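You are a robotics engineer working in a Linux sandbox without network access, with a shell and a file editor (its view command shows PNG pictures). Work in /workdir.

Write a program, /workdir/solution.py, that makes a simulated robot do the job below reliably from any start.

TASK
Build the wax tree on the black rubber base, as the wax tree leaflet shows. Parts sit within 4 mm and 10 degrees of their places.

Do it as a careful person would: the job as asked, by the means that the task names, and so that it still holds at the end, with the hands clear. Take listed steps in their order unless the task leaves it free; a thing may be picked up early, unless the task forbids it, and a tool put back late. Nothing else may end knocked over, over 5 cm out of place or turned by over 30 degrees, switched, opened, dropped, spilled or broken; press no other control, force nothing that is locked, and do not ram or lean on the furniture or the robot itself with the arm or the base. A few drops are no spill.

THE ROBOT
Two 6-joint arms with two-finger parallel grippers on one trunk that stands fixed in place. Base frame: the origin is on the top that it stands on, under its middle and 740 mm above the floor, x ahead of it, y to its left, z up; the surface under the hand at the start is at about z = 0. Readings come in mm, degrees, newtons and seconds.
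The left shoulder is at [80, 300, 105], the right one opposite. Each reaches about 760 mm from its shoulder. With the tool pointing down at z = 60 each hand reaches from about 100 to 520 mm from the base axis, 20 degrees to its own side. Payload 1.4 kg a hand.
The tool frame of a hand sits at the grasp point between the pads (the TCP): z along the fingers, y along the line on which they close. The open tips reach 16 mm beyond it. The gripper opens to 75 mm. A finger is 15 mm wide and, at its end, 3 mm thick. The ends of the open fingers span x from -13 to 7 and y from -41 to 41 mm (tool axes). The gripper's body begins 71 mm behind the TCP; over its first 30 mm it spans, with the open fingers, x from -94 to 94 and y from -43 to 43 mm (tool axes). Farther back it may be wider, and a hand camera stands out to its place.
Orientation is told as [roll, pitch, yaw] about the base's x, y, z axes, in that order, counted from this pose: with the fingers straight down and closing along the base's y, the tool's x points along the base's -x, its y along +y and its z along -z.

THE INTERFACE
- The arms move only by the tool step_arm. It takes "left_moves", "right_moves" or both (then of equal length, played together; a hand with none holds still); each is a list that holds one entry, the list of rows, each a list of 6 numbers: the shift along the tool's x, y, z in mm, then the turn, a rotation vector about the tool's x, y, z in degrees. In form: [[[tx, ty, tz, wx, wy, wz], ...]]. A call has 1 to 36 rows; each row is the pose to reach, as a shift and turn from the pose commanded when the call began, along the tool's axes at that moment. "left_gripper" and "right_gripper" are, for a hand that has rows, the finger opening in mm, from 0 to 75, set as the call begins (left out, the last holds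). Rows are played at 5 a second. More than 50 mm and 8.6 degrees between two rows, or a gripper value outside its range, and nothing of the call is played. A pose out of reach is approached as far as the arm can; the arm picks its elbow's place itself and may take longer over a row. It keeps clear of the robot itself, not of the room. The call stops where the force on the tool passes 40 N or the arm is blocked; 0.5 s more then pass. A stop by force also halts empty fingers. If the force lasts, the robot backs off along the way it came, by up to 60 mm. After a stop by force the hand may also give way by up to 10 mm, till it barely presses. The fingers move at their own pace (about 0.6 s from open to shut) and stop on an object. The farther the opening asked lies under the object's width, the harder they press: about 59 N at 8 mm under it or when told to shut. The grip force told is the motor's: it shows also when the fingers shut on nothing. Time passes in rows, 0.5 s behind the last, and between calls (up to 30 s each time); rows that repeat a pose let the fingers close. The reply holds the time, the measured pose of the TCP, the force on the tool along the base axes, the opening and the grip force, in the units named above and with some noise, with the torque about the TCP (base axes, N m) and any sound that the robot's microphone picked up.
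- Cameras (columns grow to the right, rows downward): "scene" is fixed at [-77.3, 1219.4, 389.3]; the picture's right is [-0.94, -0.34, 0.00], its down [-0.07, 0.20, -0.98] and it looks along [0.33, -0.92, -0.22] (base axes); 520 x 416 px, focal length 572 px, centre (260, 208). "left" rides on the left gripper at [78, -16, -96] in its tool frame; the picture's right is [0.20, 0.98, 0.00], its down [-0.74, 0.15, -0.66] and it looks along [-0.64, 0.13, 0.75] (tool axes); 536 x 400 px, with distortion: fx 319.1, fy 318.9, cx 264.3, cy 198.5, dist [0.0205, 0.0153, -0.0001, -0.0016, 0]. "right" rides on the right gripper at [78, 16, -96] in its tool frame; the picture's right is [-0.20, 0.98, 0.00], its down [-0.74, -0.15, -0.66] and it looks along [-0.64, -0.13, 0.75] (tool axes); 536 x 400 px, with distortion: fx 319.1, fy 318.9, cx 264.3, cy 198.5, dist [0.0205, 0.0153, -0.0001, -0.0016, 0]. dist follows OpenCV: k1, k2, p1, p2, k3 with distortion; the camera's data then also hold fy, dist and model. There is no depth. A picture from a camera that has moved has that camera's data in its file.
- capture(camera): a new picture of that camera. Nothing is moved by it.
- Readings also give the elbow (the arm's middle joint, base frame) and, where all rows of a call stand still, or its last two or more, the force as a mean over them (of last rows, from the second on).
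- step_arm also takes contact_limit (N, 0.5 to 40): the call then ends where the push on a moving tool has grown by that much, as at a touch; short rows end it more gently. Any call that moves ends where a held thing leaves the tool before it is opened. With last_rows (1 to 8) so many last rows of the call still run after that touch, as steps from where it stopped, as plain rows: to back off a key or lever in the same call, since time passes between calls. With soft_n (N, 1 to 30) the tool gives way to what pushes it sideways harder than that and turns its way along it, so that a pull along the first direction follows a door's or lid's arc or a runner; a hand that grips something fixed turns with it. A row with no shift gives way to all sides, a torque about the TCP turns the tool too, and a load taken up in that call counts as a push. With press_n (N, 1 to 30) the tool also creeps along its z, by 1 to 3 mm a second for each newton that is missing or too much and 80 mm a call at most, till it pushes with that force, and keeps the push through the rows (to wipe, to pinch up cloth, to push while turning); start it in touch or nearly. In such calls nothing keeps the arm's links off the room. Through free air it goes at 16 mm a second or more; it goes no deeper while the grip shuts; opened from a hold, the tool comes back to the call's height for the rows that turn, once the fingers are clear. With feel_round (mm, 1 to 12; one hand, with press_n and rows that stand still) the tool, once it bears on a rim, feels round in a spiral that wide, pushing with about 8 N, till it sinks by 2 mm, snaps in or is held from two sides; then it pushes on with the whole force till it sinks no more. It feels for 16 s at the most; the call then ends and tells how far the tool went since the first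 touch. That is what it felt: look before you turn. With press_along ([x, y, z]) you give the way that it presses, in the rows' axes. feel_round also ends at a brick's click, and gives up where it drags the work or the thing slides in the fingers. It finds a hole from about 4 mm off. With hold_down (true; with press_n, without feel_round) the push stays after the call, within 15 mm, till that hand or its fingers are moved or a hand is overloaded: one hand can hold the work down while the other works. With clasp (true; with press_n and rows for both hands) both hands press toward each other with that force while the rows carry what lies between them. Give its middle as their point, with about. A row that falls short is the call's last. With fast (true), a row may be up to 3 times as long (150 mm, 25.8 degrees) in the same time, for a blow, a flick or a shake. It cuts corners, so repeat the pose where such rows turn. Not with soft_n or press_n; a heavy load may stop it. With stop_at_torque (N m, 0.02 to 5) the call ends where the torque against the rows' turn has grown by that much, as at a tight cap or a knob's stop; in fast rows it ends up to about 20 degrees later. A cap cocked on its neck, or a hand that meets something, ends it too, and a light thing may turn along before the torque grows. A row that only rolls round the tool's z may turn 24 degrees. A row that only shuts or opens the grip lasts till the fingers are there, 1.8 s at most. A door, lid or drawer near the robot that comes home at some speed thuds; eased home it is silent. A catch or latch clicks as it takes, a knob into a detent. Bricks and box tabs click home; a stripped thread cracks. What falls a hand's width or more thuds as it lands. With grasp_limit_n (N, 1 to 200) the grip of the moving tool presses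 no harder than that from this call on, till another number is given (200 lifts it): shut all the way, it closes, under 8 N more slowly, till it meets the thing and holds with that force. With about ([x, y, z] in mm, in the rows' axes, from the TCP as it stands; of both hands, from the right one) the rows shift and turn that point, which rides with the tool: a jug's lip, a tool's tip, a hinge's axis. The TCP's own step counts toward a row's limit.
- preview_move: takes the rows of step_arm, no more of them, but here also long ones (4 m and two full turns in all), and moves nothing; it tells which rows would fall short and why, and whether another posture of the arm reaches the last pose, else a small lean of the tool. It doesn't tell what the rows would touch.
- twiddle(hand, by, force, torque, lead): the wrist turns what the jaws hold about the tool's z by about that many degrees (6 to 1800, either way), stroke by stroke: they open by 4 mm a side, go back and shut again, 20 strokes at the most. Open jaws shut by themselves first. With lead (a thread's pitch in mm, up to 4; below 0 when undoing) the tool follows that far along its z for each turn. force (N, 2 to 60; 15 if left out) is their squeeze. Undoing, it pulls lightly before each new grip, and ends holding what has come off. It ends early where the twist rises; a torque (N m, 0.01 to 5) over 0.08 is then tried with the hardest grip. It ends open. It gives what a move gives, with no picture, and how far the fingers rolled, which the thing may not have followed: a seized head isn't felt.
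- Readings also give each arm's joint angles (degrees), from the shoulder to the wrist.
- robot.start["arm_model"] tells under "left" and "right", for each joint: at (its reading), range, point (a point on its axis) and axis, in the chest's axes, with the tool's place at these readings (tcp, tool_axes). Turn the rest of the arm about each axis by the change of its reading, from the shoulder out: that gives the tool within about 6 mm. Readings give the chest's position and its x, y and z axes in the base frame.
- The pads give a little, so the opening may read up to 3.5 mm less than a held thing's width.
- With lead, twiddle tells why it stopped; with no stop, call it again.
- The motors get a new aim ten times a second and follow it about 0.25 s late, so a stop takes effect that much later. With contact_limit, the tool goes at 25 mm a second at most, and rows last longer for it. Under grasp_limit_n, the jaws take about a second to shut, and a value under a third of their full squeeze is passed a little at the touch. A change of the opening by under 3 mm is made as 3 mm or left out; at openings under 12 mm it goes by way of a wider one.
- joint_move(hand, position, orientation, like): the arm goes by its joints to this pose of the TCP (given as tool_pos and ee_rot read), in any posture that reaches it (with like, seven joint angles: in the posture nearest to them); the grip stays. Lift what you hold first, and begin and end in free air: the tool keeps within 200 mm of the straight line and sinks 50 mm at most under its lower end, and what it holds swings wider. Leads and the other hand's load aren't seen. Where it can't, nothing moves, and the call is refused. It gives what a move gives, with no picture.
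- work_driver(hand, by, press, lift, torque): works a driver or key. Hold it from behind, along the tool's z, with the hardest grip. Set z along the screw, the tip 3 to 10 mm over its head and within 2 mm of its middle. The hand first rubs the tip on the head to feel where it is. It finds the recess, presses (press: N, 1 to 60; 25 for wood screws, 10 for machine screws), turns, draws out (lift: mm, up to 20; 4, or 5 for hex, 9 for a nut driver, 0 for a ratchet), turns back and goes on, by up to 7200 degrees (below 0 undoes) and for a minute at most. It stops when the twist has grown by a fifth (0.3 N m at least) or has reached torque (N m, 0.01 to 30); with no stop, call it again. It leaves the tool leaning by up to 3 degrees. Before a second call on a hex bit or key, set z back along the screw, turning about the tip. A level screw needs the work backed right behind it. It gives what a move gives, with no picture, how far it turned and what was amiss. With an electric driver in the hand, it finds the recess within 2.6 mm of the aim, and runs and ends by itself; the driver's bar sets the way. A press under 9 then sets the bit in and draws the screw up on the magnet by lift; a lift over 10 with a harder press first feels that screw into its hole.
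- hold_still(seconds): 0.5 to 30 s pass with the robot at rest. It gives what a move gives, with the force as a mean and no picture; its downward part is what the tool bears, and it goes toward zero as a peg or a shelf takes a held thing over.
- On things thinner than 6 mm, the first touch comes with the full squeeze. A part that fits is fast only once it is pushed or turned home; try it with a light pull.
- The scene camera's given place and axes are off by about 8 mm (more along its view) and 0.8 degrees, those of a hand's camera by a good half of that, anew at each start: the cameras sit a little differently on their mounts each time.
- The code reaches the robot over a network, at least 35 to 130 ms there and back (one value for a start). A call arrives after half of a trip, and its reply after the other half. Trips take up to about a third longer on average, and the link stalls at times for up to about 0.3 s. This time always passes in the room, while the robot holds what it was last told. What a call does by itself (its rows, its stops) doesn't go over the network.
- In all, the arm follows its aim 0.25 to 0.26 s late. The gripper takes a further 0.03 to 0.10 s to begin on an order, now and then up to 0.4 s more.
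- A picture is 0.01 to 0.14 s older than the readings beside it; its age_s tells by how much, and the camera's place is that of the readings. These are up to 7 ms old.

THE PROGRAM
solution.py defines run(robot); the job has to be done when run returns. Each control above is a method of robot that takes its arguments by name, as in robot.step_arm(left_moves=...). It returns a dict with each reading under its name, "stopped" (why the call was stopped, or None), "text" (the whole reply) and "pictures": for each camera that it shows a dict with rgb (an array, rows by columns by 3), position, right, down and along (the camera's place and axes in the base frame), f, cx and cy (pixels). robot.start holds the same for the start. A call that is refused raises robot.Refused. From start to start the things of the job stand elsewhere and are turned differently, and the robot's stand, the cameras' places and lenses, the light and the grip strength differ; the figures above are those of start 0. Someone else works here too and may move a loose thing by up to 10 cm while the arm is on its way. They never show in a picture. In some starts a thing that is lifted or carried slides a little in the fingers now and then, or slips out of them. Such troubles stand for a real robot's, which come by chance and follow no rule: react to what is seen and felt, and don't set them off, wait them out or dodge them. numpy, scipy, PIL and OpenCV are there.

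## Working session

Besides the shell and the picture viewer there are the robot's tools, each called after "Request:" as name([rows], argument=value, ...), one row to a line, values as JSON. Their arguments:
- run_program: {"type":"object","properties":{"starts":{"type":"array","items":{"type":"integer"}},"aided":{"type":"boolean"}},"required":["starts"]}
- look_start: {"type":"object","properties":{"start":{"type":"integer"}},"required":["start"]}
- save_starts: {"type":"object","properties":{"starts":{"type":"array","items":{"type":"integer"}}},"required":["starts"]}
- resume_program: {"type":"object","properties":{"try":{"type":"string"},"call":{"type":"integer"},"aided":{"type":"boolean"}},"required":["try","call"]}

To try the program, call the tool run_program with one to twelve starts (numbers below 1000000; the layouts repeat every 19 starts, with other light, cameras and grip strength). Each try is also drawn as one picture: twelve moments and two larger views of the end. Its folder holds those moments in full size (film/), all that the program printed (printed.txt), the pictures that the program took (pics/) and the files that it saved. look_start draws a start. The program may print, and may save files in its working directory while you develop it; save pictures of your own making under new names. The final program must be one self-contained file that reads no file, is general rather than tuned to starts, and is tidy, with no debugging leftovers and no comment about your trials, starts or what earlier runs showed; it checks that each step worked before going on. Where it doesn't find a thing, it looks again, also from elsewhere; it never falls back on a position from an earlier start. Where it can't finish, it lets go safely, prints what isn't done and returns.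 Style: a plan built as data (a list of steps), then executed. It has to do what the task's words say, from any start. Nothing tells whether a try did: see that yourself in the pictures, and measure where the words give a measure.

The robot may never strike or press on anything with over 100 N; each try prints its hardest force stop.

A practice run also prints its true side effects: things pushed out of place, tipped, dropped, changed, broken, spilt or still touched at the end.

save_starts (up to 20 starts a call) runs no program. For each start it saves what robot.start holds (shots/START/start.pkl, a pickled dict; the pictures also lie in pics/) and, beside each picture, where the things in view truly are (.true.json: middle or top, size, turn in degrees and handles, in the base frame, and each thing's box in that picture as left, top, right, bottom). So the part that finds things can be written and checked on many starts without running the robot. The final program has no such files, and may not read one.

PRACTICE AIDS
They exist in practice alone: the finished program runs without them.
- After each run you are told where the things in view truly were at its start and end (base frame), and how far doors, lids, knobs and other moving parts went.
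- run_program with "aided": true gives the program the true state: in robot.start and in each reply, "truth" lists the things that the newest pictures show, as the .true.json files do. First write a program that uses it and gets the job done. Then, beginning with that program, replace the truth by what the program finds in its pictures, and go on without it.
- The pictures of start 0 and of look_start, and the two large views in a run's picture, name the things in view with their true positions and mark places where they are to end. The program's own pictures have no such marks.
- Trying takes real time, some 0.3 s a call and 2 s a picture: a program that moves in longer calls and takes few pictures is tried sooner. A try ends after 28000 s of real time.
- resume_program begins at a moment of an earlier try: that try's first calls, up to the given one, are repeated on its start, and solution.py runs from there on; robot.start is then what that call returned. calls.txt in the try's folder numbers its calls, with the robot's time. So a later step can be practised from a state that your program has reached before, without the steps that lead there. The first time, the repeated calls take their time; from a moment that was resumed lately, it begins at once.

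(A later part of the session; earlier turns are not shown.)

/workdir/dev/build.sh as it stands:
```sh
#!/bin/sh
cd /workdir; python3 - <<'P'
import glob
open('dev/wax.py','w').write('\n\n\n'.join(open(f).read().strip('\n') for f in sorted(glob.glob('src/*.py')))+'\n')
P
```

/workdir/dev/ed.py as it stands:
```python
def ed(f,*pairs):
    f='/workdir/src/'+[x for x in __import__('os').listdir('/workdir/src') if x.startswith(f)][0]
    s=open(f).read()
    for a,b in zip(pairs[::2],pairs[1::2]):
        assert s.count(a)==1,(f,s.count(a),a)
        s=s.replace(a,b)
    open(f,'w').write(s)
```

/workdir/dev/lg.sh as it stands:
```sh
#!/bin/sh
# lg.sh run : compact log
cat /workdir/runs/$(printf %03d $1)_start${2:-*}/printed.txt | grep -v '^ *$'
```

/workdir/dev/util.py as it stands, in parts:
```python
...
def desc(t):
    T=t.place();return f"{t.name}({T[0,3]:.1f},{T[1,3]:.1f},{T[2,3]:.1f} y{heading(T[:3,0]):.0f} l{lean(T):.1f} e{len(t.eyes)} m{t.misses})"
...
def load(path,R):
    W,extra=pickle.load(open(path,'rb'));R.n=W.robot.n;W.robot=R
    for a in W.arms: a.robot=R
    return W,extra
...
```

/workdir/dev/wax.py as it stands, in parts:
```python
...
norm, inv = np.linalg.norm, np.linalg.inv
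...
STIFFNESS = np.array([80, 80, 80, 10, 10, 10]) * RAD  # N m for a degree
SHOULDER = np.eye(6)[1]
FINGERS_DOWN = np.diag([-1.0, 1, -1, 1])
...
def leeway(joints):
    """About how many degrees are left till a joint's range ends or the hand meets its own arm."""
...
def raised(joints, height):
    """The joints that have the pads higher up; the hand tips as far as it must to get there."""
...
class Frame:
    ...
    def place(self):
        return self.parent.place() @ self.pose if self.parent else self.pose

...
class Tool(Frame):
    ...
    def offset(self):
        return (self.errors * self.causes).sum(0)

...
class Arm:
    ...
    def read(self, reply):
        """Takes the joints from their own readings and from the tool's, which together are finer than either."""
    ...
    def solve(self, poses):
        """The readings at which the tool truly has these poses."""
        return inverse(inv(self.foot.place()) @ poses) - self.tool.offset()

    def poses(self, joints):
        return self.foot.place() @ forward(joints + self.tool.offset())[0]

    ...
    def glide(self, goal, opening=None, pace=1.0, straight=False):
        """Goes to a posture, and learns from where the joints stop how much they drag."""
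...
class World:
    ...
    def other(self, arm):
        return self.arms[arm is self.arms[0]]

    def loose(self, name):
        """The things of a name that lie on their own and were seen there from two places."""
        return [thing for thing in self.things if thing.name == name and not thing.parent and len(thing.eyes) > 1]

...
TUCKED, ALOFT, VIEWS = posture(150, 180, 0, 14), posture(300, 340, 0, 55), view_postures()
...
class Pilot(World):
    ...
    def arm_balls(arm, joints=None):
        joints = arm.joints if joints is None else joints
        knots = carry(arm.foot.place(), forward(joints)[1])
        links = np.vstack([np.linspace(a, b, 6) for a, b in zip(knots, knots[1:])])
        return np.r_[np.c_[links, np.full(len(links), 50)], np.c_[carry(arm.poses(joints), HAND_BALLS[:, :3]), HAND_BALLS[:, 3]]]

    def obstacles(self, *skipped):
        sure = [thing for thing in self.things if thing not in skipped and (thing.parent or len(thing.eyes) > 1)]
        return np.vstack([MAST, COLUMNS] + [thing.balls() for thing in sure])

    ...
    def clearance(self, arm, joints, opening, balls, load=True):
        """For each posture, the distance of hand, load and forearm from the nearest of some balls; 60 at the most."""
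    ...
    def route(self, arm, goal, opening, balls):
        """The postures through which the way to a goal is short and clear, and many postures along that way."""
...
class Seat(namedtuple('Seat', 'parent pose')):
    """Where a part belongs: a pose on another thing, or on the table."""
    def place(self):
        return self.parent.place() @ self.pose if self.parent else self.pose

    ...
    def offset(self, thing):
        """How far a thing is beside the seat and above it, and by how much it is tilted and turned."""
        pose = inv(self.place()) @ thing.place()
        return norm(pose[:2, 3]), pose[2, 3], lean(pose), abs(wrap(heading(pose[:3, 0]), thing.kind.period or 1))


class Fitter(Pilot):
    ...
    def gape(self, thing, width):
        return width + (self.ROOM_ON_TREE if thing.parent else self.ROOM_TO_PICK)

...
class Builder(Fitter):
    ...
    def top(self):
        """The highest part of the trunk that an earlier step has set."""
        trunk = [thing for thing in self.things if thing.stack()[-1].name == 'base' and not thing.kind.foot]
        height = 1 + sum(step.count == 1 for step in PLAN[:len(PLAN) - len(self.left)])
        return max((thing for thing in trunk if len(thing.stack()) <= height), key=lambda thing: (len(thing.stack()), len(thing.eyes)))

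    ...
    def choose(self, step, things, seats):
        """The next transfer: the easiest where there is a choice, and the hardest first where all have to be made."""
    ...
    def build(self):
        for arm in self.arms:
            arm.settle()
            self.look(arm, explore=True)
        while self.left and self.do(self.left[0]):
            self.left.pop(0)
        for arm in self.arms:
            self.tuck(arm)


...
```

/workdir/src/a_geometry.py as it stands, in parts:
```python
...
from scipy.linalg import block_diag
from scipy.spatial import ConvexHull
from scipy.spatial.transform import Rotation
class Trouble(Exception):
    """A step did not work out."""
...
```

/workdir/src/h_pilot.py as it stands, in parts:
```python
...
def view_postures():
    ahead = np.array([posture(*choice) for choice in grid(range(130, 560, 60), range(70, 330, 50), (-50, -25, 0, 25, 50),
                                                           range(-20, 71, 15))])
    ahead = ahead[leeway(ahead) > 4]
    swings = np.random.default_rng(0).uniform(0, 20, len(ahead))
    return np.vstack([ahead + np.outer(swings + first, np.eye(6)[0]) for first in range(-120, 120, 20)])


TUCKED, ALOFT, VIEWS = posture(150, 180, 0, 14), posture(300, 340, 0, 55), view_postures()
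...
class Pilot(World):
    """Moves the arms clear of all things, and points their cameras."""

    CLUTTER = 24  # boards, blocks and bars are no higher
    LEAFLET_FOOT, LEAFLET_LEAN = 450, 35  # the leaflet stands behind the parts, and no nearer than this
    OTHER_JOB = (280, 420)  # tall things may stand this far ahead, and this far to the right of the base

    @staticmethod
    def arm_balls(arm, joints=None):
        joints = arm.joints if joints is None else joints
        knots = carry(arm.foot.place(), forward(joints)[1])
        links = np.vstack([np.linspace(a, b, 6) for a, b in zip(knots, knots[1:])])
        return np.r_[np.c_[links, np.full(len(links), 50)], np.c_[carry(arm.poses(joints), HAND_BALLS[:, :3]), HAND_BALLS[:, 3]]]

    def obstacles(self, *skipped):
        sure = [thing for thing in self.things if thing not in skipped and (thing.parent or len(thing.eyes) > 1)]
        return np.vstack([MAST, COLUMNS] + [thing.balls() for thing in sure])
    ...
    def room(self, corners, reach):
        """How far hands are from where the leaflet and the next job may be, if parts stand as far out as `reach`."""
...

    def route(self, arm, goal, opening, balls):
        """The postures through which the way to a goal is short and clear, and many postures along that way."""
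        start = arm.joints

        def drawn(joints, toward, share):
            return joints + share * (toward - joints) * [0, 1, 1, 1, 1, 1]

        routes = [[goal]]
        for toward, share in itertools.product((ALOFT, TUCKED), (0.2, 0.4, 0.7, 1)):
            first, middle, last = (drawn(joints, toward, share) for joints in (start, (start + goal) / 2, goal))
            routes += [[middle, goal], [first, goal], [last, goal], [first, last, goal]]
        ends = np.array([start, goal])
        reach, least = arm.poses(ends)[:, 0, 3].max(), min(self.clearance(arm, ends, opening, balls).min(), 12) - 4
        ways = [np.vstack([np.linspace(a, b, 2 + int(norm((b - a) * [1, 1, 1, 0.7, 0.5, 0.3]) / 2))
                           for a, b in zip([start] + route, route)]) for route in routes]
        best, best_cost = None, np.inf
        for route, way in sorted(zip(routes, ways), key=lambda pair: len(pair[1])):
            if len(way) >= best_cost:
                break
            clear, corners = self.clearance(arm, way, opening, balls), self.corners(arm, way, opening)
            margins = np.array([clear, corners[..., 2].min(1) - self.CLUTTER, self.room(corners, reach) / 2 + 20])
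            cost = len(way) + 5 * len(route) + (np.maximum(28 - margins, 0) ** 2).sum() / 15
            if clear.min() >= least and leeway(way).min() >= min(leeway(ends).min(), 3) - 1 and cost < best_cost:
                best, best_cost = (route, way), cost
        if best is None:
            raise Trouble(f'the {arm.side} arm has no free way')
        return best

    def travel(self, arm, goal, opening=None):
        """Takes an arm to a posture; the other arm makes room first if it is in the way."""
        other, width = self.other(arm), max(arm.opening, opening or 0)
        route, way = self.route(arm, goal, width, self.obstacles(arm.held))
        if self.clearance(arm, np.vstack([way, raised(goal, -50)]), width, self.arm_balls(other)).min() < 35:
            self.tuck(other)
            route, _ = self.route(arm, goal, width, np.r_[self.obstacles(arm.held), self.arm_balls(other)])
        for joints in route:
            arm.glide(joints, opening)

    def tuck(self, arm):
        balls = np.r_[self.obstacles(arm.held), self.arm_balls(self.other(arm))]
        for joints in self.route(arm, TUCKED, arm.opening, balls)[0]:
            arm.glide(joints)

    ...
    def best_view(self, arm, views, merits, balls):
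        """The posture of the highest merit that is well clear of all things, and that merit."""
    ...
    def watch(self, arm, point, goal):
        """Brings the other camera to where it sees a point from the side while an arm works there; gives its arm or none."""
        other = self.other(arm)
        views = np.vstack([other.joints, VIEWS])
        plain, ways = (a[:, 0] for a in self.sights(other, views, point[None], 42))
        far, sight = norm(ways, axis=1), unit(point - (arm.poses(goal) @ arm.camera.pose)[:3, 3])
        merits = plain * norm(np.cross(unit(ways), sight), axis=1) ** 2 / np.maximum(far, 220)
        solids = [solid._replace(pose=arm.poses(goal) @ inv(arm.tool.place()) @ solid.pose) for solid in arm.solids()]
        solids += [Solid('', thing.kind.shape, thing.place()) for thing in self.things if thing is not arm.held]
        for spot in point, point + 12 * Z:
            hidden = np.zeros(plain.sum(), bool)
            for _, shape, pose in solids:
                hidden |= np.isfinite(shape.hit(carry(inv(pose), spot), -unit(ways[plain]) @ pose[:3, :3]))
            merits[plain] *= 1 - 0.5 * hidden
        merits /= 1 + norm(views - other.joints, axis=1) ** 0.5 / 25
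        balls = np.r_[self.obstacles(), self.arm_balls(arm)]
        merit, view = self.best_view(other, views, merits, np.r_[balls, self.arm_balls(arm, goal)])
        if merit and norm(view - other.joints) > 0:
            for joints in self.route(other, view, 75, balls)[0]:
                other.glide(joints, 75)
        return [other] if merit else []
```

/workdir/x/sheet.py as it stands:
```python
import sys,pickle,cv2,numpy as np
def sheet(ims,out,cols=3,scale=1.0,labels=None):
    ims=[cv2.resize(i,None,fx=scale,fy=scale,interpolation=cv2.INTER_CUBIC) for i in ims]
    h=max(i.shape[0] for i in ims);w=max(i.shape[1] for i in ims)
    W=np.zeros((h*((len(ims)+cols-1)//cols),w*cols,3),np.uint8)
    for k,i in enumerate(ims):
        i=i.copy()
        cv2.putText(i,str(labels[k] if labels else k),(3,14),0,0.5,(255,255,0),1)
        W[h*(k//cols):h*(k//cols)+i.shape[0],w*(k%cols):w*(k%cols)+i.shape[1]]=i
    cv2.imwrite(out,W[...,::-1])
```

View /workdir/runs/018_start1/film.png

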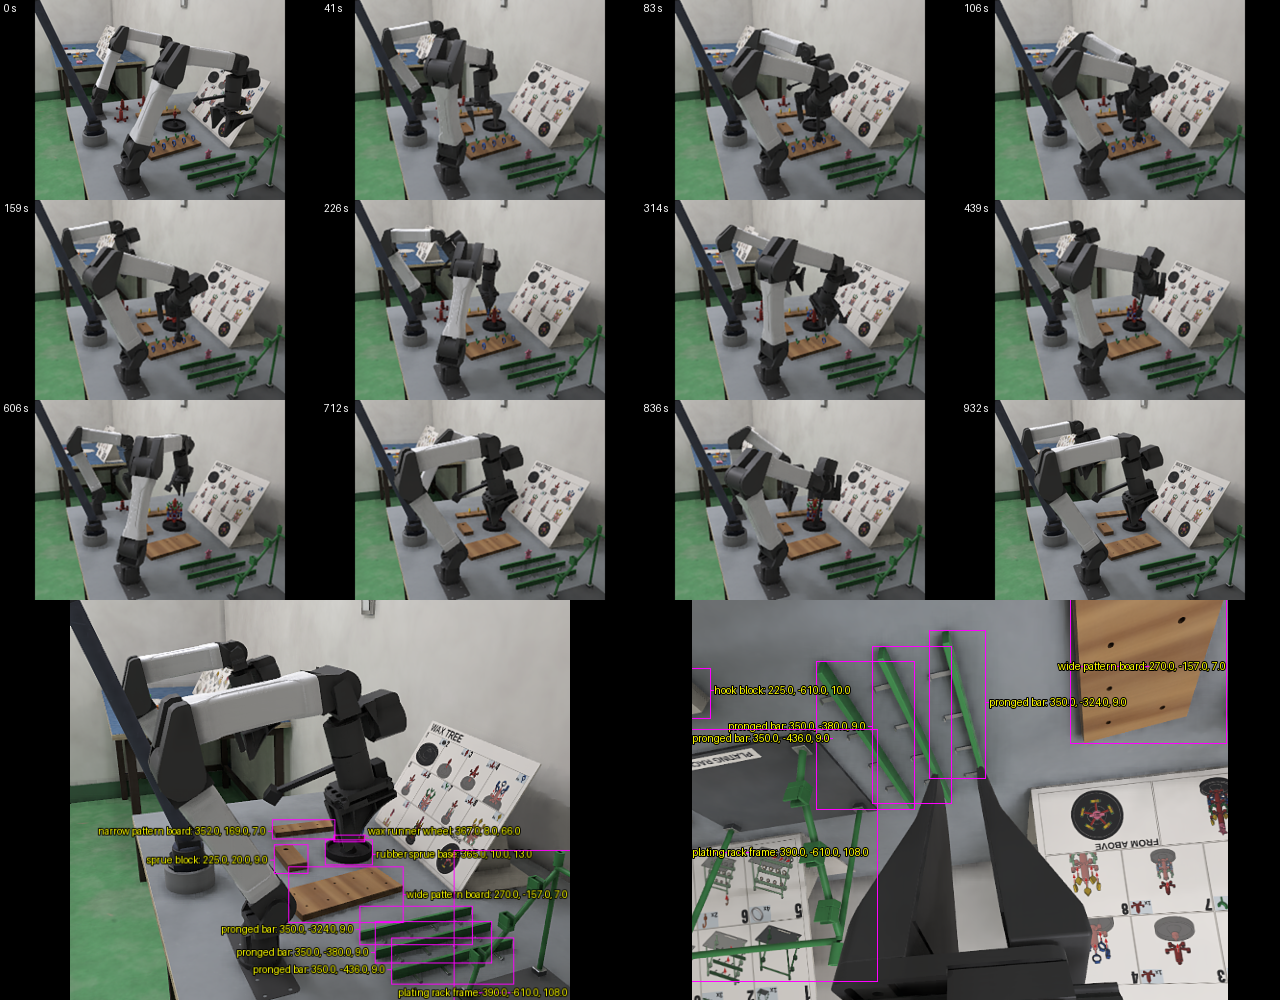

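```bash
cd /workdir && export OMP_NUM_THREADS=1 OPENBLAS_NUM_THREADS=1 && ls runs/018_start2/ck_* | tail -30 | tr '\n' ' '; cat > dev/t.py <<'E'
from util import *
class R0: pass
for path,name in (('018_start2/ck_634.pkl','drop'),('018_start3/ck_464.pkl','wheel')):
    R=R0();W,_=load('/workdir/runs/'+path,R)
    step=W.left[0];top=W.top();seats=[Seat(top,p) for p in step.seats]
    sitting={t:min(seats,key=lambda s:sum(s.offset(t))) for t in W.things if t.parent is top and t.name==step.part}
    free=[s for s in seats if not any(s is k for k in sitting.values())]
    tr=W.choose(step,W.loose(step.part),free);arm=tr.arm
    print(tr.cost,arm.side,desc(tr.thing),tr.width)
    g=arm.solve(tr.thing.place()@tr.grasp);goal=raised(g,65)
    print('joints',arm.joints,g,goal,leeway(np.array([arm.joints,g,goal])))
    w=max(arm.opening,W.gape(tr.thing,tr.width));other=W.other(arm)
    print('other',other.joints,TUCKED)
    ends=np.array([arm.joints,goal,g])
    print('clear things',W.clearance(arm,ends,w,W.obstacles()),'other',W.clearance(arm,ends,w,W.arm_balls(other)),'tucked',W.clearance(arm,ends,w,W.arm_balls(other,TUCKED)))
    for nm,b in (('things',W.obstacles()),('both',np.r_[W.obstacles(),W.arm_balls(other,TUCKED)])):
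        try: print(nm,W.route(arm,goal,w,b)[0])
        except Trouble as e: print(nm,e)
    print([desc(t) for t in W.things if not t.parent])
E
cd dev && python3 t.py
```

```text
runs/018_start2/ck_211.pkl runs/018_start2/ck_245.pkl runs/018_start2/ck_278.pkl runs/018_start2/ck_311.pkl runs/018_start2/ck_343.pkl runs/018_start2/ck_377.pkl runs/018_start2/ck_407.pkl runs/018_start2/ck_442.pkl runs/018_start2/ck_46.pkl runs/018_start2/ck_476.pkl runs/018_start2/ck_511.pkl runs/018_start2/ck_544.pkl runs/018_start2/ck_574.pkl runs/018_start2/ck_604.pkl runs/018_start2/ck_634.pkl runs/018_start2/ck_636.pkl runs/018_start2/ck_638.pkl runs/018_start2/ck_640.pkl runs/018_start2/ck_642.pkl runs/018_start2/ck_644.pkl runs/018_start2/ck_646.pkl runs/018_start2/ck_648.pkl runs/018_start2/ck_650.pkl runs/018_start2/ck_652.pkl runs/018_start2/ck_654.pkl runs/018_start2/ck_656.pkl runs/018_start2/ck_658.pkl runs/018_start2/ck_660.pkl runs/018_start2/ck_662.pkl runs/018_start2/ck_664.pkl 12.09201039842236 left drop(465.1,486.6,5.1 y90 l0.2 e17 m0) 6
joints [ 23.8    0.62  82.97  83.17 -24.2   69.5 ] [ 18.16  34.17  80.55  54.55  31.09 -67.59] [ 18.16  33.07  67.45  68.75  31.09 -67.59] [ 4.83 33.45 19.25]
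other [ 64.02  15.35 104.1   -9.08   0.39  -0.29] [  0.   -27.73 109.72  84.01   0.     0.  ]
clear things [31.75 25.71  9.5 ] other [60. 60. 60.] tucked [60. 60. 60.]
things the left arm has no free way
both the left arm has no free way
['drop(281.1,487.1,5.0 y90 l0.3 e14 m0)', 'drop(465.1,486.6,5.1 y90 l0.2 e17 m0)', 'base(372.5,359.5,0.0 y8 l0.1 e19 m0)', 'star(238.9,62.4,-0.0 y137 l0.0 e20 m0)']
12.926242764878861 right wheel(158.3,269.6,0.0 y44 l0.0 e3 m0) 19
joints [36.   14.75 77.69 62.02 -5.49  7.21] [ 73.53  52.45  52.28  44.04  23.04 -34.6 ] [ 73.53  57.13  28.52  63.12  23.04 -34.6 ] [25.98 43.96 20.52]
other [  1.69  -0.16 103.62  47.51 -49.01  53.79] [  0.   -27.73 109.72  84.01   0.     0.  ]
clear things [20.63 13.47 11.  ] other [ 60.   -27.83 -18.92] tucked [ 60.   -38.65 -37.36]
things [array([ 54.77,  24.76,  59.06,  62.48,   7.02, -10.96]), array([ 73.53,  57.13,  28.52,  63.12,  23.04, -34.6 ])]
both the right arm has no free way
['drop(299.5,86.0,5.0 y89 l0.2 e14 m0)', 'drop(345.6,85.2,5.0 y89 l0.2 e15 m0)', 'star(264.8,10.5,0.1 y78 l0.1 e12 m0)', 'drop(253.2,87.4,4.9 y89 l0.1 e12 m0)', 'base(369.6,-33.1,0.1 y-22 l0.1 e35 m0)', 'drop(207.5,87.6,5.0 y89 l0.3 e7 m0)', 'drop(161.3,88.7,5.0 y89 l0.2 e4 m0)', 'wheel(158.3,269.6,0.0 y44 l0.0 e3 m0)']
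```

```bash
cd /workdir/dev && export OMP_NUM_THREADS=1 OPENBLAS_NUM_THREADS=1 && python3 - <<'E'
from ed import ed
import re
s=open('/workdir/src/h_pilot.py').read()
a=s.index("    def route(self");b=s.index("    @staticmethod\n    def sights")
s=s[:a]+'''    def route(self, arm, goal, opening, balls):
        """The postures through which the way to a goal is short and clear, and many postures along that way."""
        ends = np.array([arm.joints, goal])
        stops = list(ends)
        for joints in *ends, ends.mean(0):
            stops += [joints + share * (toward - joints) * (1 - SWING) for toward in (ALOFT, TUCKED) for share in (0.2, 0.5, 1)]
            stops += [raised(joints, 40), raised(joints, 100), joints + 20 * SWING, joints - 20 * SWING, joints - 15 * SHOULDER]
        stops = np.array(stops)
        counts = 2 + (norm((stops[:, None] - stops) * [1, 1, 1, 0.7, 0.5, 0.3], axis=-1) / 2).astype(int)
        reach, least = arm.poses(ends)[:, 0, 3].max(), min(self.clearance(arm, ends, opening, balls).min(), 12) - 4

        def risk(way):
            clear, corners = self.clearance(arm, way, opening, balls), self.corners(arm, way, opening)
            if clear.min() < least or leeway(way).min() < min(leeway(ends).min(), 3) - 1:
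                return np.inf
            margins = np.array([clear, corners[..., 2].min(1) - self.CLUTTER, self.room(corners, reach) / 2 + 20])
            return (np.maximum(28 - margins, 0) ** 2).sum() / 15

        costs, ways = counts + 5.0, {}
        while True:
            before, legs, last = dijkstra(costs, indices=0, return_predecessors=True)[1], [], 1
            if before[last] < 0:
                raise Trouble(f'the {arm.side} arm has no free way')
            while last:
                legs.insert(0, (before[last], last))
                last = before[last]
            if all(leg in ways for leg in legs):
                return [stops[last] for _, last in legs], np.vstack([ways[leg] for leg in legs])
            for leg in set(legs) - set(ways):
                ways[leg] = np.linspace(*stops[list(leg)], counts[leg])
                costs[leg] += risk(ways[leg])

    def drive(self, arm, goal, opening=None):
        """Takes an arm to a posture, round the things and the other arm."""
        balls = np.r_[self.obstacles(arm.held), self.arm_balls(self.other(arm))]
        for joints in self.route(arm, goal, max(arm.opening, opening or 0), balls)[0]:
            arm.glide(joints, opening)

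    def travel(self, arm, goal, opening=None):
        """Takes an arm to a posture; the other arm folds up and swings aside first if it is in the way."""
        other, width = self.other(arm), max(arm.opening, opening or 0)
        way = np.vstack([self.route(arm, goal, width, self.obstacles(arm.held))[1], raised(goal, -50)])

        def gap(joints):
            return self.clearance(arm, way, width, self.arm_balls(other, joints)).min()

        if gap(other.joints) < 35:
            self.drive(other, max(TUCKED + np.outer([0, 30, 60, 90], SWING) * np.sign(other.stand[1, 3]), key=gap))
        self.drive(arm, goal, opening)

'''+s[b:]
open('/workdir/src/h_pilot.py','w').write(s)
ed('h_',"""        balls = np.r_[self.obstacles(), self.arm_balls(arm)]
        merit, view = self.best_view(other, views, merits, np.r_[balls, self.arm_balls(arm, goal)])
        if merit and norm(view - other.joints) > 0:
            for joints in self.route(other, view, 75, balls)[0]:
                other.glide(joints, 75)
""","""        balls = np.r_[self.obstacles(), self.arm_balls(arm), self.arm_balls(arm, goal)]
        merit, view = self.best_view(other, views, merits, balls)
        if merit and norm(view - other.joints) > 0:
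            self.drive(other, view, 75)
""","np.outer(swings + first, np.eye(6)[0])","np.outer(swings + first, SWING)")
ed('c_',"SHOULDER = np.eye(6)[1]","SWING, SHOULDER = np.eye(6)[:2]")
ed('a_',"from scipy.spatial import Conv","from scipy.sparse.csgraph import dijkstra\nfrom scipy.spatial import Conv")
ed('j_',"self.tuck(arm)","self.travel(arm, TUCKED)")
E
sh build.sh; sed -i "s/try: print(nm,W.route(arm,goal,w,b)\[0\])/t0=time.time()\n        try: print(nm,W.route(arm,goal,w,b)[0],time.time()-t0)/" t.py; python3 t.py
```

```text
12.09201039842236 left drop(465.1,486.6,5.1 y90 l0.2 e17 m0) 6
joints [ 23.8    0.62  82.97  83.17 -24.2   69.5 ] [ 18.16  34.17  80.55  54.55  31.09 -67.59] [ 18.16  33.07  67.45  68.75  31.09 -67.59] [ 4.83 33.45 19.25]
other [ 64.02  15.35 104.1   -9.08   0.39  -0.29] [  0.   -27.73 109.72  84.01   0.     0.  ]
clear things [31.75 25.71  9.5 ] other [60. 60. 60.] tucked [60. 60. 60.]
things [array([20.98,  1.84, 75.21, 75.96,  3.44,  0.96]), array([ 18.16,  18.07,  67.45,  68.75,  31.09, -67.59]), array([ 18.16,  33.07,  67.45,  68.75,  31.09, -67.59])] 0.23608088493347168
both [array([20.98,  1.84, 75.21, 75.96,  3.44,  0.96]), array([ 18.16,  18.07,  67.45,  68.75,  31.09, -67.59]), array([ 18.16,  33.07,  67.45,  68.75,  31.09, -67.59])] 0.20685458183288574
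['drop(281.1,487.1,5.0 y90 l0.3 e14 m0)', 'drop(465.1,486.6,5.1 y90 l0.2 e17 m0)', 'base(372.5,359.5,0.0 y8 l0.1 e19 m0)', 'star(238.9,62.4,-0.0 y137 l0.0 e20 m0)']
12.926242764878861 right wheel(158.3,269.6,0.0 y44 l0.0 e3 m0) 19
joints [36.   14.75 77.69 62.02 -5.49  7.21] [ 73.53  52.45  52.28  44.04  23.04 -34.6 ] [ 73.53  57.13  28.52  63.12  23.04 -34.6 ] [25.98 43.96 20.52]
other [  1.69  -0.16 103.62  47.51 -49.01  53.79] [  0.   -27.73 109.72  84.01   0.     0.  ]
clear things [20.63 13.47 11.  ] other [ 60.   -27.83 -18.92] tucked [ 60.   -38.65 -37.36]
things [array([36.  , 17.69, 64.37, 72.41, -5.49,  7.21]), array([ 73.53,  57.13,  28.52,  63.12,  23.04, -34.6 ])] 0.18121099472045898
both the right arm has no free way
['drop(299.5,86.0,5.0 y89 l0.2 e14 m0)', 'drop(345.6,85.2,5.0 y89 l0.2 e15 m0)', 'star(264.8,10.5,0.1 y78 l0.1 e12 m0)', 'drop(253.2,87.4,4.9 y89 l0.1 e12 m0)', 'base(369.6,-33.1,0.1 y-22 l0.1 e35 m0)', 'drop(207.5,87.6,5.0 y89 l0.3 e7 m0)', 'drop(161.3,88.7,5.0 y89 l0.2 e4 m0)', 'wheel(158.3,269.6,0.0 y44 l0.0 e3 m0)']
```

Request:
run_program(starts=[0,4,5,6,7,8], aided=true)

```text
start 0: the program ran to its end; ended at 817 s after 657 calls; force stops 0; side effects: none; picture: runs/019_start0/film.png
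truly, at the start (base frame, mm): rubber sprue base middle [385.0, 41.0, 13.0], turned 142.0 degrees; wax sprue button middle [147.0, 178.0, 21.0], turned -57.0 degrees; wax runner wheel middle [281.0, 267.0, 29.0], turned -57.0 degrees; wax ring pattern middle [292.0, -172.0, 24.0], turned -96.0 degrees; wax ring pattern middle [338.0, -177.0, 24.0], turned -96.0 degrees; wax ring pattern middle [384.0, -181.0, 24.0], turned -96.0 degrees; wax ring pattern middle [430.0, -186.0, 24.0], turned -96.0 degrees; wax ring pattern middle [475.0, -190.0, 24.0], turned -96.0 degrees; wax runner wheel middle [416.0, 433.0, 29.0], turned -86.0 degrees; wax crescent pattern middle [297.0, -122.0, 20.0], turned -96.0 degrees; wax crescent pattern middle [343.0, -127.0, 20.0], turned -96.0 degrees; wax crescent pattern middle [389.0, -132.0, 20.0], turned -96.0 degrees; wax crescent pattern middle [435.0, -136.0, 20.0], turned -96.0 degrees; wax crescent pattern middle [480.0, -141.0, 20.0], turned -96.0 degrees; wax runner wheel middle [419.0, 335.0, 29.0], turned -81.0 degrees; wax drop pattern middle [244.0, 166.0, 24.0], turned -87.0 degrees
truly, at the end (base frame, mm): rubber sprue base middle [385.0, 41.0, 13.0], turned 142.0 degrees; wax sprue button middle [385.0, 41.0, 28.0], turned -97.0 degrees; wax runner wheel middle [384.0, 38.0, 66.0], turned -13.0 degrees; wax ring pattern middle [406.0, 62.0, 60.0], turned -44.0 degrees; wax ring pattern middle [372.0, 70.0, 60.0], turned -157.0 degrees; wax ring pattern middle [376.0, 12.0, 60.0], turned 163.0 degrees; wax ring pattern middle [354.0, 37.0, 60.0], turned -80.0 degrees; wax runner wheel middle [384.0, 45.0, 158.0], turned -159.0 degrees; wax crescent pattern middle [408.0, 61.0, 102.0], turned -52.0 degrees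; wax crescent pattern middle [373.0, 71.0, 102.0], turned -157.0 degrees; wax crescent pattern middle [410.0, 24.0, 102.0], turned -123.0 degrees; wax crescent pattern middle [376.0, 11.0, 102.0], turned 164.0 degrees; wax crescent pattern middle [353.0, 41.0, 102.0], turned -88.0 degrees; wax runner wheel middle [384.0, 44.0, 112.0], turned -160.0 degrees; wax drop pattern middle [412.0, 26.0, 151.0], turned -124.0 degrees; wax drop pattern middle [292.0, 169.0, 24.0], turned -87.0 degrees

start 4: the program ran to its end; ended at 1555 s after 843 calls; force stops 0; side effects: none; picture: runs/019_start4/film.png
truly, at the start (base frame, mm): rubber sprue base middle [373.0, 230.0, 13.0], turned 76.0 degrees; wax sprue button middle [322.0, 585.0, 21.0], turned 32.0 degrees; wax runner wheel middle [32.0, 469.0, 29.0], turned -107.0 degrees; wax ring pattern middle [247.0, 29.0, 24.0], turned -82.0 degrees; wax ring pattern middle [293.0, 35.0, 24.0], turned -82.0 degrees; wax ring pattern middle [339.0, 42.0, 24.0], turned -82.0 degrees; wax ring pattern middle [384.0, 48.0, 24.0], turned -82.0 degrees; wax ring pattern middle [430.0, 54.0, 24.0], turned -82.0 degrees; wax runner wheel middle [312.0, 513.0, 29.0], turned -99.0 degrees; wax crescent pattern middle [286.0, 85.0, 20.0], turned -82.0 degrees; wax crescent pattern middle [332.0, 91.0, 20.0], turned -82.0 degrees; wax crescent pattern middle [423.0, 104.0, 20.0], turned -82.0 degrees; wax runner wheel middle [449.0, 561.0, 29.0], turned 12.0 degrees; wax drop pattern middle [346.0, 372.0, 24.0], turned -100.0 degrees; wax star pattern middle [149.0, 180.0, 24.0], turned -128.0 degrees; copper hook middle [238.0, -330.0, 38.0], turned -90.0 degrees
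truly, at the end (base frame, mm): rubber sprue base middle [373.0, 230.0, 13.0], turned 76.0 degrees; wax runner wheel middle [32.0, 469.0, 29.0], turned -107.0 degrees; wax ring pattern middle [377.0, 254.0, 20.0], turned -159.0 degrees; wax ring pattern middle [390.0, 203.0, 60.0], turned 33.0 degrees; wax ring pattern middle [380.0, 261.0, 60.0], turned -4.0 degrees; wax ring pattern middle [346.0, 242.0, 60.0], turned -113.0 degrees; wax ring pattern middle [352.0, 208.0, 60.0], turned -47.0 degrees; wax runner wheel middle [371.0, 231.0, 67.0], turned -116.0 degrees; wax crescent pattern middle [332.0, 91.0, 20.0], turned -82.0 degrees; wax crescent pattern middle [378.0, 97.0, 20.0], turned -82.0 degrees; wax crescent pattern middle [424.0, 104.0, 20.0], turned -82.0 degrees; wax runner wheel middle [449.0, 561.0, 29.0], turned 12.0 degrees; wax drop pattern middle [210.0, 395.0, 24.0], turned -100.0 degrees; wax drop pattern middle [255.0, 387.0, 24.0], turned -100.0 degrees; wax drop pattern middle [301.0, 379.0, 24.0], turned -100.0 degrees; wax drop pattern middle [346.0, 372.0, 24.0], turned -100.0 degrees

start 5: the program ran to its end; ended at 5947 s after 2909 calls; force stops 0; side effects: none; picture: runs/019_start5/film.png
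truly, at the start (base frame, mm): rubber sprue base middle [339.0, -26.0, 13.0], turned 97.0 degrees; wax sprue button middle [128.0, -169.0, 21.0], turned 70.0 degrees; wax runner wheel middle [152.0, 191.0, 29.0], turned 18.0 degrees; wax ring pattern middle [257.0, -242.0, 24.0], turned -90.0 degrees; wax ring pattern middle [303.0, -242.0, 24.0], turned -90.0 degrees; wax ring pattern middle [349.0, -242.0, 24.0], turned -90.0 degrees; wax ring pattern middle [395.0, -242.0, 24.0], turned -90.0 degrees; wax ring pattern middle [441.0, -243.0, 24.0], turned -90.0 degrees; wax runner wheel middle [285.0, 278.0, 29.0], turned -67.0 degrees; wax crescent pattern middle [258.0, -192.0, 20.0], turned -90.0 degrees; wax crescent pattern middle [304.0, -192.0, 20.0], turned -90.0 degrees; wax crescent pattern middle [350.0, -192.0, 20.0], turned -90.0 degrees; wax crescent pattern middle [396.0, -192.0, 20.0], turned -90.0 degrees; wax crescent pattern middle [442.0, -193.0, 20.0], turned -90.0 degrees; wax runner wheel middle [489.0, 296.0, 29.0], turned -104.0 degrees; wax drop pattern middle [249.0, 126.0, 24.0], turned -89.0 degrees
truly, at the end (base frame, mm): rubber sprue base middle [339.0, -26.0, 13.0], turned 97.0 degrees; wax runner wheel middle [152.0, 191.0, 29.0], turned 18.0 degrees; wax ring pattern middle [368.0, -19.0, 60.0], turned -77.0 degrees; wax ring pattern middle [320.0, -49.0, 60.0], turned 141.0 degrees; wax ring pattern middle [356.0, -53.0, 60.0], turned -140.0 degrees; wax ring pattern middle [310.0, -18.0, 60.0], turned -104.0 degrees; wax runner wheel middle [337.0, -29.0, 66.0], turned -37.0 degrees; wax crescent pattern middle [369.0, -19.0, 102.0], turned -73.0 degrees; wax crescent pattern middle [320.0, -50.0, 102.0], turned -44.0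 degrees; wax crescent pattern middle [340.0, 5.0, 102.0], turned 174.0 degrees; wax crescent pattern middle [397.0, -192.0, 20.0], turned -90.0 degrees; wax crescent pattern middle [309.0, -14.0, 102.0], turned -112.0 degrees; wax runner wheel middle [339.0, -23.0, 112.0], turned 176.0 degrees; wax drop pattern middle [249.0, 126.0, 24.0], turned -89.0 degrees; wax drop pattern middle [295.0, 126.0, 24.0], turned -89.0 degrees; wax drop pattern middle [341.0, 127.0, 24.0], turned -89.0 degrees

start 6: the program ran to its end; ended at 1086 s after 764 calls; force stops 0; side effects: none; picture: runs/019_start6/film.png
truly, at the start (base frame, mm): rubber sprue base middle [356.0, 237.0, 13.0], turned -124.0 degrees; wax sprue button middle [228.0, 587.0, 21.0], turned -30.0 degrees; wax runner wheel middle [128.0, 481.0, 29.0], turned 130.0 degrees; wax ring pattern middle [216.0, 37.0, 24.0], turned -80.0 degrees; wax ring pattern middle [261.0, 45.0, 24.0], turned -80.0 degrees; wax ring pattern middle [306.0, 53.0, 24.0], turned -80.0 degrees; wax ring pattern middle [352.0, 61.0, 24.0], turned -80.0 degrees; wax runner wheel middle [345.0, 567.0, 29.0], turned -156.0 degrees; wax crescent pattern middle [207.0, 87.0, 20.0], turned -80.0 degrees; wax crescent pattern middle [253.0, 94.0, 20.0], turned -80.0 degrees; wax crescent pattern middle [298.0, 102.0, 20.0], turned -80.0 degrees; wax crescent pattern middle [343.0, 110.0, 20.0], turned -80.0 degrees; wax runner wheel middle [476.0, 535.0, 29.0], turned -129.0 degrees; wax drop pattern middle [227.0, 383.0, 24.0], turned -93.0 degrees; wax drop pattern middle [273.0, 380.0, 24.0], turned -93.0 degrees; wax drop pattern middle [319.0, 378.0, 24.0], turned -93.0 degrees
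truly, at the end (base frame, mm): rubber sprue base middle [356.0, 237.0, 13.0], turned -124.0 degrees; wax sprue button middle [356.0, 237.0, 28.0], turned -175.0 degrees; wax runner wheel middle [356.0, 240.0, 66.0], turned 173.0 degrees; wax ring pattern middle [358.0, 269.0, 60.0], turned -12.0 degrees; wax ring pattern middle [385.0, 244.0, 60.0], turned -82.0 degrees; wax ring pattern middle [335.0, 213.0, 60.0], turned -48.0 degrees; wax ring pattern middle [327.0, 248.0, 60.0], turned 69.0 degrees; wax runner wheel middle [355.0, 240.0, 112.0], turned 173.0 degrees; wax crescent pattern middle [333.0, 214.0, 102.0], turned -39.0 degrees; wax crescent pattern middle [359.0, 268.0, 102.0], turned -5.0 degrees; wax crescent pattern middle [385.0, 243.0, 102.0], turned -85.0 degrees; wax crescent pattern middle [327.0, 250.0, 102.0], turned -120.0 degrees; wax runner wheel middle [356.0, 240.0, 158.0], turned 172.0 degrees; wax drop pattern middle [359.0, 266.0, 151.0], turned 171.0 degrees; wax drop pattern middle [372.0, 210.0, 151.0], turned -156.0 degrees; wax drop pattern middle [385.0, 244.0, 151.0], turned -75.0 degrees

start 7: the program ran to its end; ended at 1141 s after 866 calls; force stops 0; side effects: none; picture: runs/019_start7/film.png
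truly, at the start (base frame, mm): rubber sprue base middle [290.0, 70.0, 13.0], turned -90.0 degrees; wax runner wheel middle [215.0, 347.0, 29.0], turned 37.0 degrees; wax ring pattern middle [200.0, -142.0, 24.0], turned -72.0 degrees; wax ring pattern middle [244.0, -128.0, 24.0], turned -72.0 degrees; wax ring pattern middle [288.0, -114.0, 24.0], turned -72.0 degrees; wax ring pattern middle [331.0, -101.0, 24.0], turned -72.0 degrees; wax ring pattern middle [375.0, -87.0, 24.0], turned -72.0 degrees; wax runner wheel middle [400.0, 88.0, 29.0], turned -83.0 degrees; wax crescent pattern middle [185.0, -94.0, 20.0], turned -72.0 degrees; wax crescent pattern middle [229.0, -81.0, 20.0], turned -72.0 degrees; wax crescent pattern middle [273.0, -67.0, 20.0], turned -72.0 degrees; wax crescent pattern middle [316.0, -53.0, 20.0], turned -72.0 degrees; wax crescent pattern middle [360.0, -39.0, 20.0], turned -72.0 degrees; wax runner wheel middle [476.0, 370.0, 29.0], turned -112.0 degrees; wax drop pattern middle [262.0, 222.0, 24.0], turned -100.0 degrees; wax drop pattern middle [307.0, 214.0, 24.0], turned -100.0 degrees
truly, at the end (base frame, mm): rubber sprue base middle [290.0, 70.0, 13.0], turned -90.0 degrees; wax sprue button middle [290.0, 70.0, 28.0], turned -154.0 degrees; wax runner wheel middle [292.0, 67.0, 66.0], turned 38.0 degrees; wax ring pattern middle [319.0, 80.0, 60.0], turned -70.0 degrees; wax ring pattern middle [289.0, 101.0, 60.0], turned -179.0 degrees; wax ring pattern middle [272.0, 44.0, 60.0], turned -37.0 degrees; wax ring pattern middle [261.0, 80.0, 60.0], turned -111.0 degrees; wax runner wheel middle [287.0, 70.0, 112.0], turned -108.0 degrees; wax crescent pattern middle [271.0, 44.0, 102.0], turned -34.0 degrees; wax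 crescent pattern middle [290.0, 100.0, 102.0], turned 0.0 degrees; wax crescent pattern middle [319.0, 78.0, 102.0], turned -73.0 degrees; wax crescent pattern middle [260.0, 81.0, 102.0], turned -104.0 degrees; wax runner wheel middle [289.0, 72.0, 158.0], turned -178.0 degrees; wax drop pattern middle [286.0, 100.0, 151.0], turned -2.0 degrees; wax drop pattern middle [318.0, 80.0, 151.0], turned -74.0 degrees; wax drop pattern middle [309.0, 45.0, 151.0], turned -143.0 degrees

start 8: the program ran to its end; ended at 1557 s after 1050 calls; force stops 0; side effects: none; picture: runs/019_start8/film.png
truly, at the start (base frame, mm): rubber sprue base middle [377.0, 256.0, 13.0], turned 135.0 degrees; wax sprue button middle [214.0, 349.0, 21.0], turned -143.0 degrees; wax runner wheel middle [358.0, 563.0, 29.0], turned -80.0 degrees; wax ring pattern middle [130.0, 64.0, 24.0], turned -101.0 degrees; wax ring pattern middle [175.0, 56.0, 24.0], turned -101.0 degrees; wax ring pattern middle [220.0, 48.0, 24.0], turned -101.0 degrees; wax ring pattern middle [265.0, 39.0, 24.0], turned -101.0 degrees; wax ring pattern middle [311.0, 31.0, 24.0], turned -101.0 degrees; wax runner wheel middle [140.0, 556.0, 29.0], turned -177.0 degrees; wax crescent pattern middle [139.0, 114.0, 20.0], turned -101.0 degrees; wax crescent pattern middle [184.0, 105.0, 20.0], turned -101.0 degrees; wax runner wheel middle [497.0, 541.0, 29.0], turned -14.0 degrees; wax drop pattern middle [260.0, 413.0, 24.0], turned -89.0 degrees; wax drop pattern middle [306.0, 414.0, 24.0], turned -89.0 degrees; wax drop pattern middle [352.0, 416.0, 24.0], turned -89.0 degrees; wax drop pattern middle [398.0, 417.0, 24.0], turned -89.0 degrees
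truly, at the end (base frame, mm): rubber sprue base middle [376.0, 256.0, 13.0], turned 136.0 degrees; wax sprue button middle [376.0, 256.0, 28.0], turned -164.0 degrees; wax runner wheel middle [374.0, 258.0, 112.0], turned -154.0 degrees; wax ring pattern middle [344.0, 253.0, 60.0], turned -78.0 degrees; wax ring pattern middle [399.0, 275.0, 60.0], turned -51.0 degrees; wax ring pattern middle [370.0, 225.0, 60.0], turned -8.0 degrees; wax ring pattern middle [362.0, 283.0, 60.0], turned 24.0 degrees; wax runner wheel middle [378.0, 254.0, 66.0], turned 62.0 degrees; wax crescent pattern middle [362.0, 283.0, 102.0], turned 27.0 degrees; wax crescent pattern middle [398.0, 277.0, 102.0], turned -47.0 degrees; wax crescent pattern middle [345.0, 251.0, 102.0], turned -82.0 degrees; wax runner wheel middle [373.0, 255.0, 158.0], turned -82.0 degrees; wax drop pattern middle [346.0, 249.0, 151.0], turned 102.0 degrees; wax drop pattern middle [398.0, 277.0, 151.0], turned 135.0 degrees; wax drop pattern middle [362.0, 283.0, 151.0], turned 26.0 degrees; wax star pattern middle [177.0, 400.0, 24.0], turned -112.0 degrees
```

```bash
cd /workdir && cat > dev/sum.sh <<'E'
#!/bin/sh
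# sum.sh run [starts]: troubles only
r=$1; shift
for d in ${@:-$(ls -d /workdir/runs/$(printf %03d $r)_* | sed 's/.*start//' | sort -n)}; do echo "== $d  picks $(/workdir/dev/lg.sh $r $d | grep -c ^PICK)"
/workdir/dev/lg.sh $r $d | awk '/^[0-9]+ t/{n=$1} /^PICK/{p=$2" "$3" "substr($4,1,18)} /^Setting|^Traceback|Error|^wax.Trouble|!!|^Not done|^The /{print n" ["p"] "$0}' | cut -c1-170 | awk '{k=$0; sub(/^[^\]]*\]/,"",k); if(k==last){c++}else{if(c)print "   x"c+1; c=0; print}; last=k} END{if(c)print "   x"c+1}'; /workdir/dev/lg.sh $r $d | grep ^TREE | tail -1 | cut -c1-400; done
E
chmod +x dev/sum.sh; dev/sum.sh 19
```

```text
== 0  picks 33
587 [584 left drop(432.4,174.7,5] Setting a drop: the drop is not where it should be.
   x18
TREE wh(46.0 l0 y1) wh(45.9 l1 y-3) cr(3.6 l6 y0) ri(3.2 l8 y-4) ri(3.2 l8 y-5) ri(3.1 l8 y4) wh(30.2 l3 y-11) dr(3.1 l6 y-0) bu(7.6 l3 y-3) cr(3.1 l4 y0) cr(3.6 l4 y3) ri(2.8 l0 y-1) cr(3.0 l0 y0) cr(3.2 l6 y0) ri(2.8 l7 y5)
== 4  picks 10
433 [403 left ring(403.1,240.0,4] Setting a ring: the ring is not where it should be.
557 [403 left ring(403.1,240.0,4] Setting a ring: no hand can bring a ring to its seat.
   x2
759 [403 left ring(403.1,240.0,4] Setting a ring: the left arm fell short.
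829 [403 left ring(403.1,240.0,4] Setting a ring: the right arm has no free way.
   x8
843 [403 left ring(403.1,240.0,4] Traceback (most recent call last):
843 [403 left ring(403.1,240.0,4] wax.Trouble: the right arm has no free way
TREE ri(3.1 l7 y3) ri(3.0 l0 y-3) ri(3.1 l7 y5) ri(3.1 l8 y3) wh(29.7 l0 y-8) bu(8.1 l0 y3)
== 5  picks 14
641 [627 right ring(426.0,-243.7,] Setting a ring: the ring is not where it should be.
1385 [1378 right crescent(427.7,-36] Setting a crescent: the crescent is not where it should be.
1780 [1641 right crescent(335.0,-19] Setting a crescent: no hand can bring a crescent to its seat.
1860 [1641 right crescent(335.0,-19] Setting a crescent: the right arm fell short.
1973 [1641 right crescent(335.0,-19] Setting a crescent: no hand can bring a crescent to its seat.
   x2
2187 [1641 right crescent(335.0,-19] Setting a crescent: the right arm has no free way.
2298 [1641 right crescent(335.0,-19] Setting a crescent: no hand can bring a crescent to its seat.
2374 [1641 right crescent(335.0,-19] Setting a crescent: the right arm has no free way.
2451 [2446 right crescent(438.5,-54] Setting a crescent: the crescent is not where it should be.
2486 [2446 right crescent(438.5,-54] Setting a crescent: the right arm has no free way.
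   x2
2650 [2446 right crescent(438.5,-54] Setting a crescent: no hand can bring a crescent to its seat.
2688 [2446 right crescent(438.5,-54] Setting a crescent: the right arm has no free way.
2802 [2446 right crescent(438.5,-54] Setting a crescent: no hand can bring a crescent to its seat.
   x2
TREE cr(3.1 l7 y0) ri(3.1 l8 y-3) ri(3.2 l7 y4) ri(3.1 l8 y4) wh(29.5 l1 y10) cr(2.9 l0 y-2) cr(3.2 l6 y-4) ri(3.1 l7 y-3) ri(3.2 l7 y-4) cr(3.0 l0 y3) bu(8.1 l1 y-16) wh(45.8 l0 y-3)
== 6  picks 20
TREE wh(45.8 l1 y-0) dr(3.3 l6 y1) wh(45.8 l0 y0) bu(8.6 l2 y18) st(46.2 l0 y-1) dr(3.1 l9 y0) dr(3.4 l7 y2) dr(3.2 l8 y5) wh(29.4 l2 y-6) dr(3.1 l11 y8) cr(3.0 l0 y-5) cr(2.8 l0 y-1) cr(3.1 l0 y-5) ri(3.4 l9 y4) ri(3.1 l8 y-4) ri(2.8 l0 y3) cr(2.9 l0 y4) cr(3.0 l1 y3) ri(3.1 l7 y-4) ri(3.5 l8 y-4)
== 7  picks 24
TREE wh(45.9 l0 y2) st(45.9 l0 y-2) dr(3.1 l0 y-5) dr(3.0 l0 y-1) wh(31.7 l4 y6) dr(3.2 l8 y-4) wh(45.1 l1 y-2) cr(3.0 l0 y4) bu(6.9 l5 y-10) cr(3.1 l8 y4) ri(3.0 l5 y1) ri(3.2 l1 y-0) ri(3.1 l7 y-6) cr(2.9 l0 y2) cr(3.0 l0 y1) cr(3.0 l1 y-2) ri(3.3 l3 y-2) ri(3.3 l5 y-2) dr(3.2 l8 y-4) dr(2.7 l6 y3)
== 8  picks 38
874 [867 left star(167.1,399.7,0] Setting a star: the fingers did not close on the star.
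   x15
TREE wh(45.8 l0 y0) dr(3.1 l1 y-1) dr(3.1 l0 y-5) wh(45.9 l2 y1) dr(3.1 l1 y1) dr(3.0 l1 y-2) wh(29.5 l2 y-7) bu(8.4 l4 y-6) dr(2.9 l7 y5) cr(3.0 l0 y-0) cr(3.1 l0 y4) cr(2.9 l0 y-3) ri(3.8 l6 y-4) ri(3.1 l8 y5) ri(3.0 l1 y-1) ri(3.3 l5 y-2) ri(3.1 l1 y3) cr(3.1 l1 y1) cr(3.2 l1 y-0)
```

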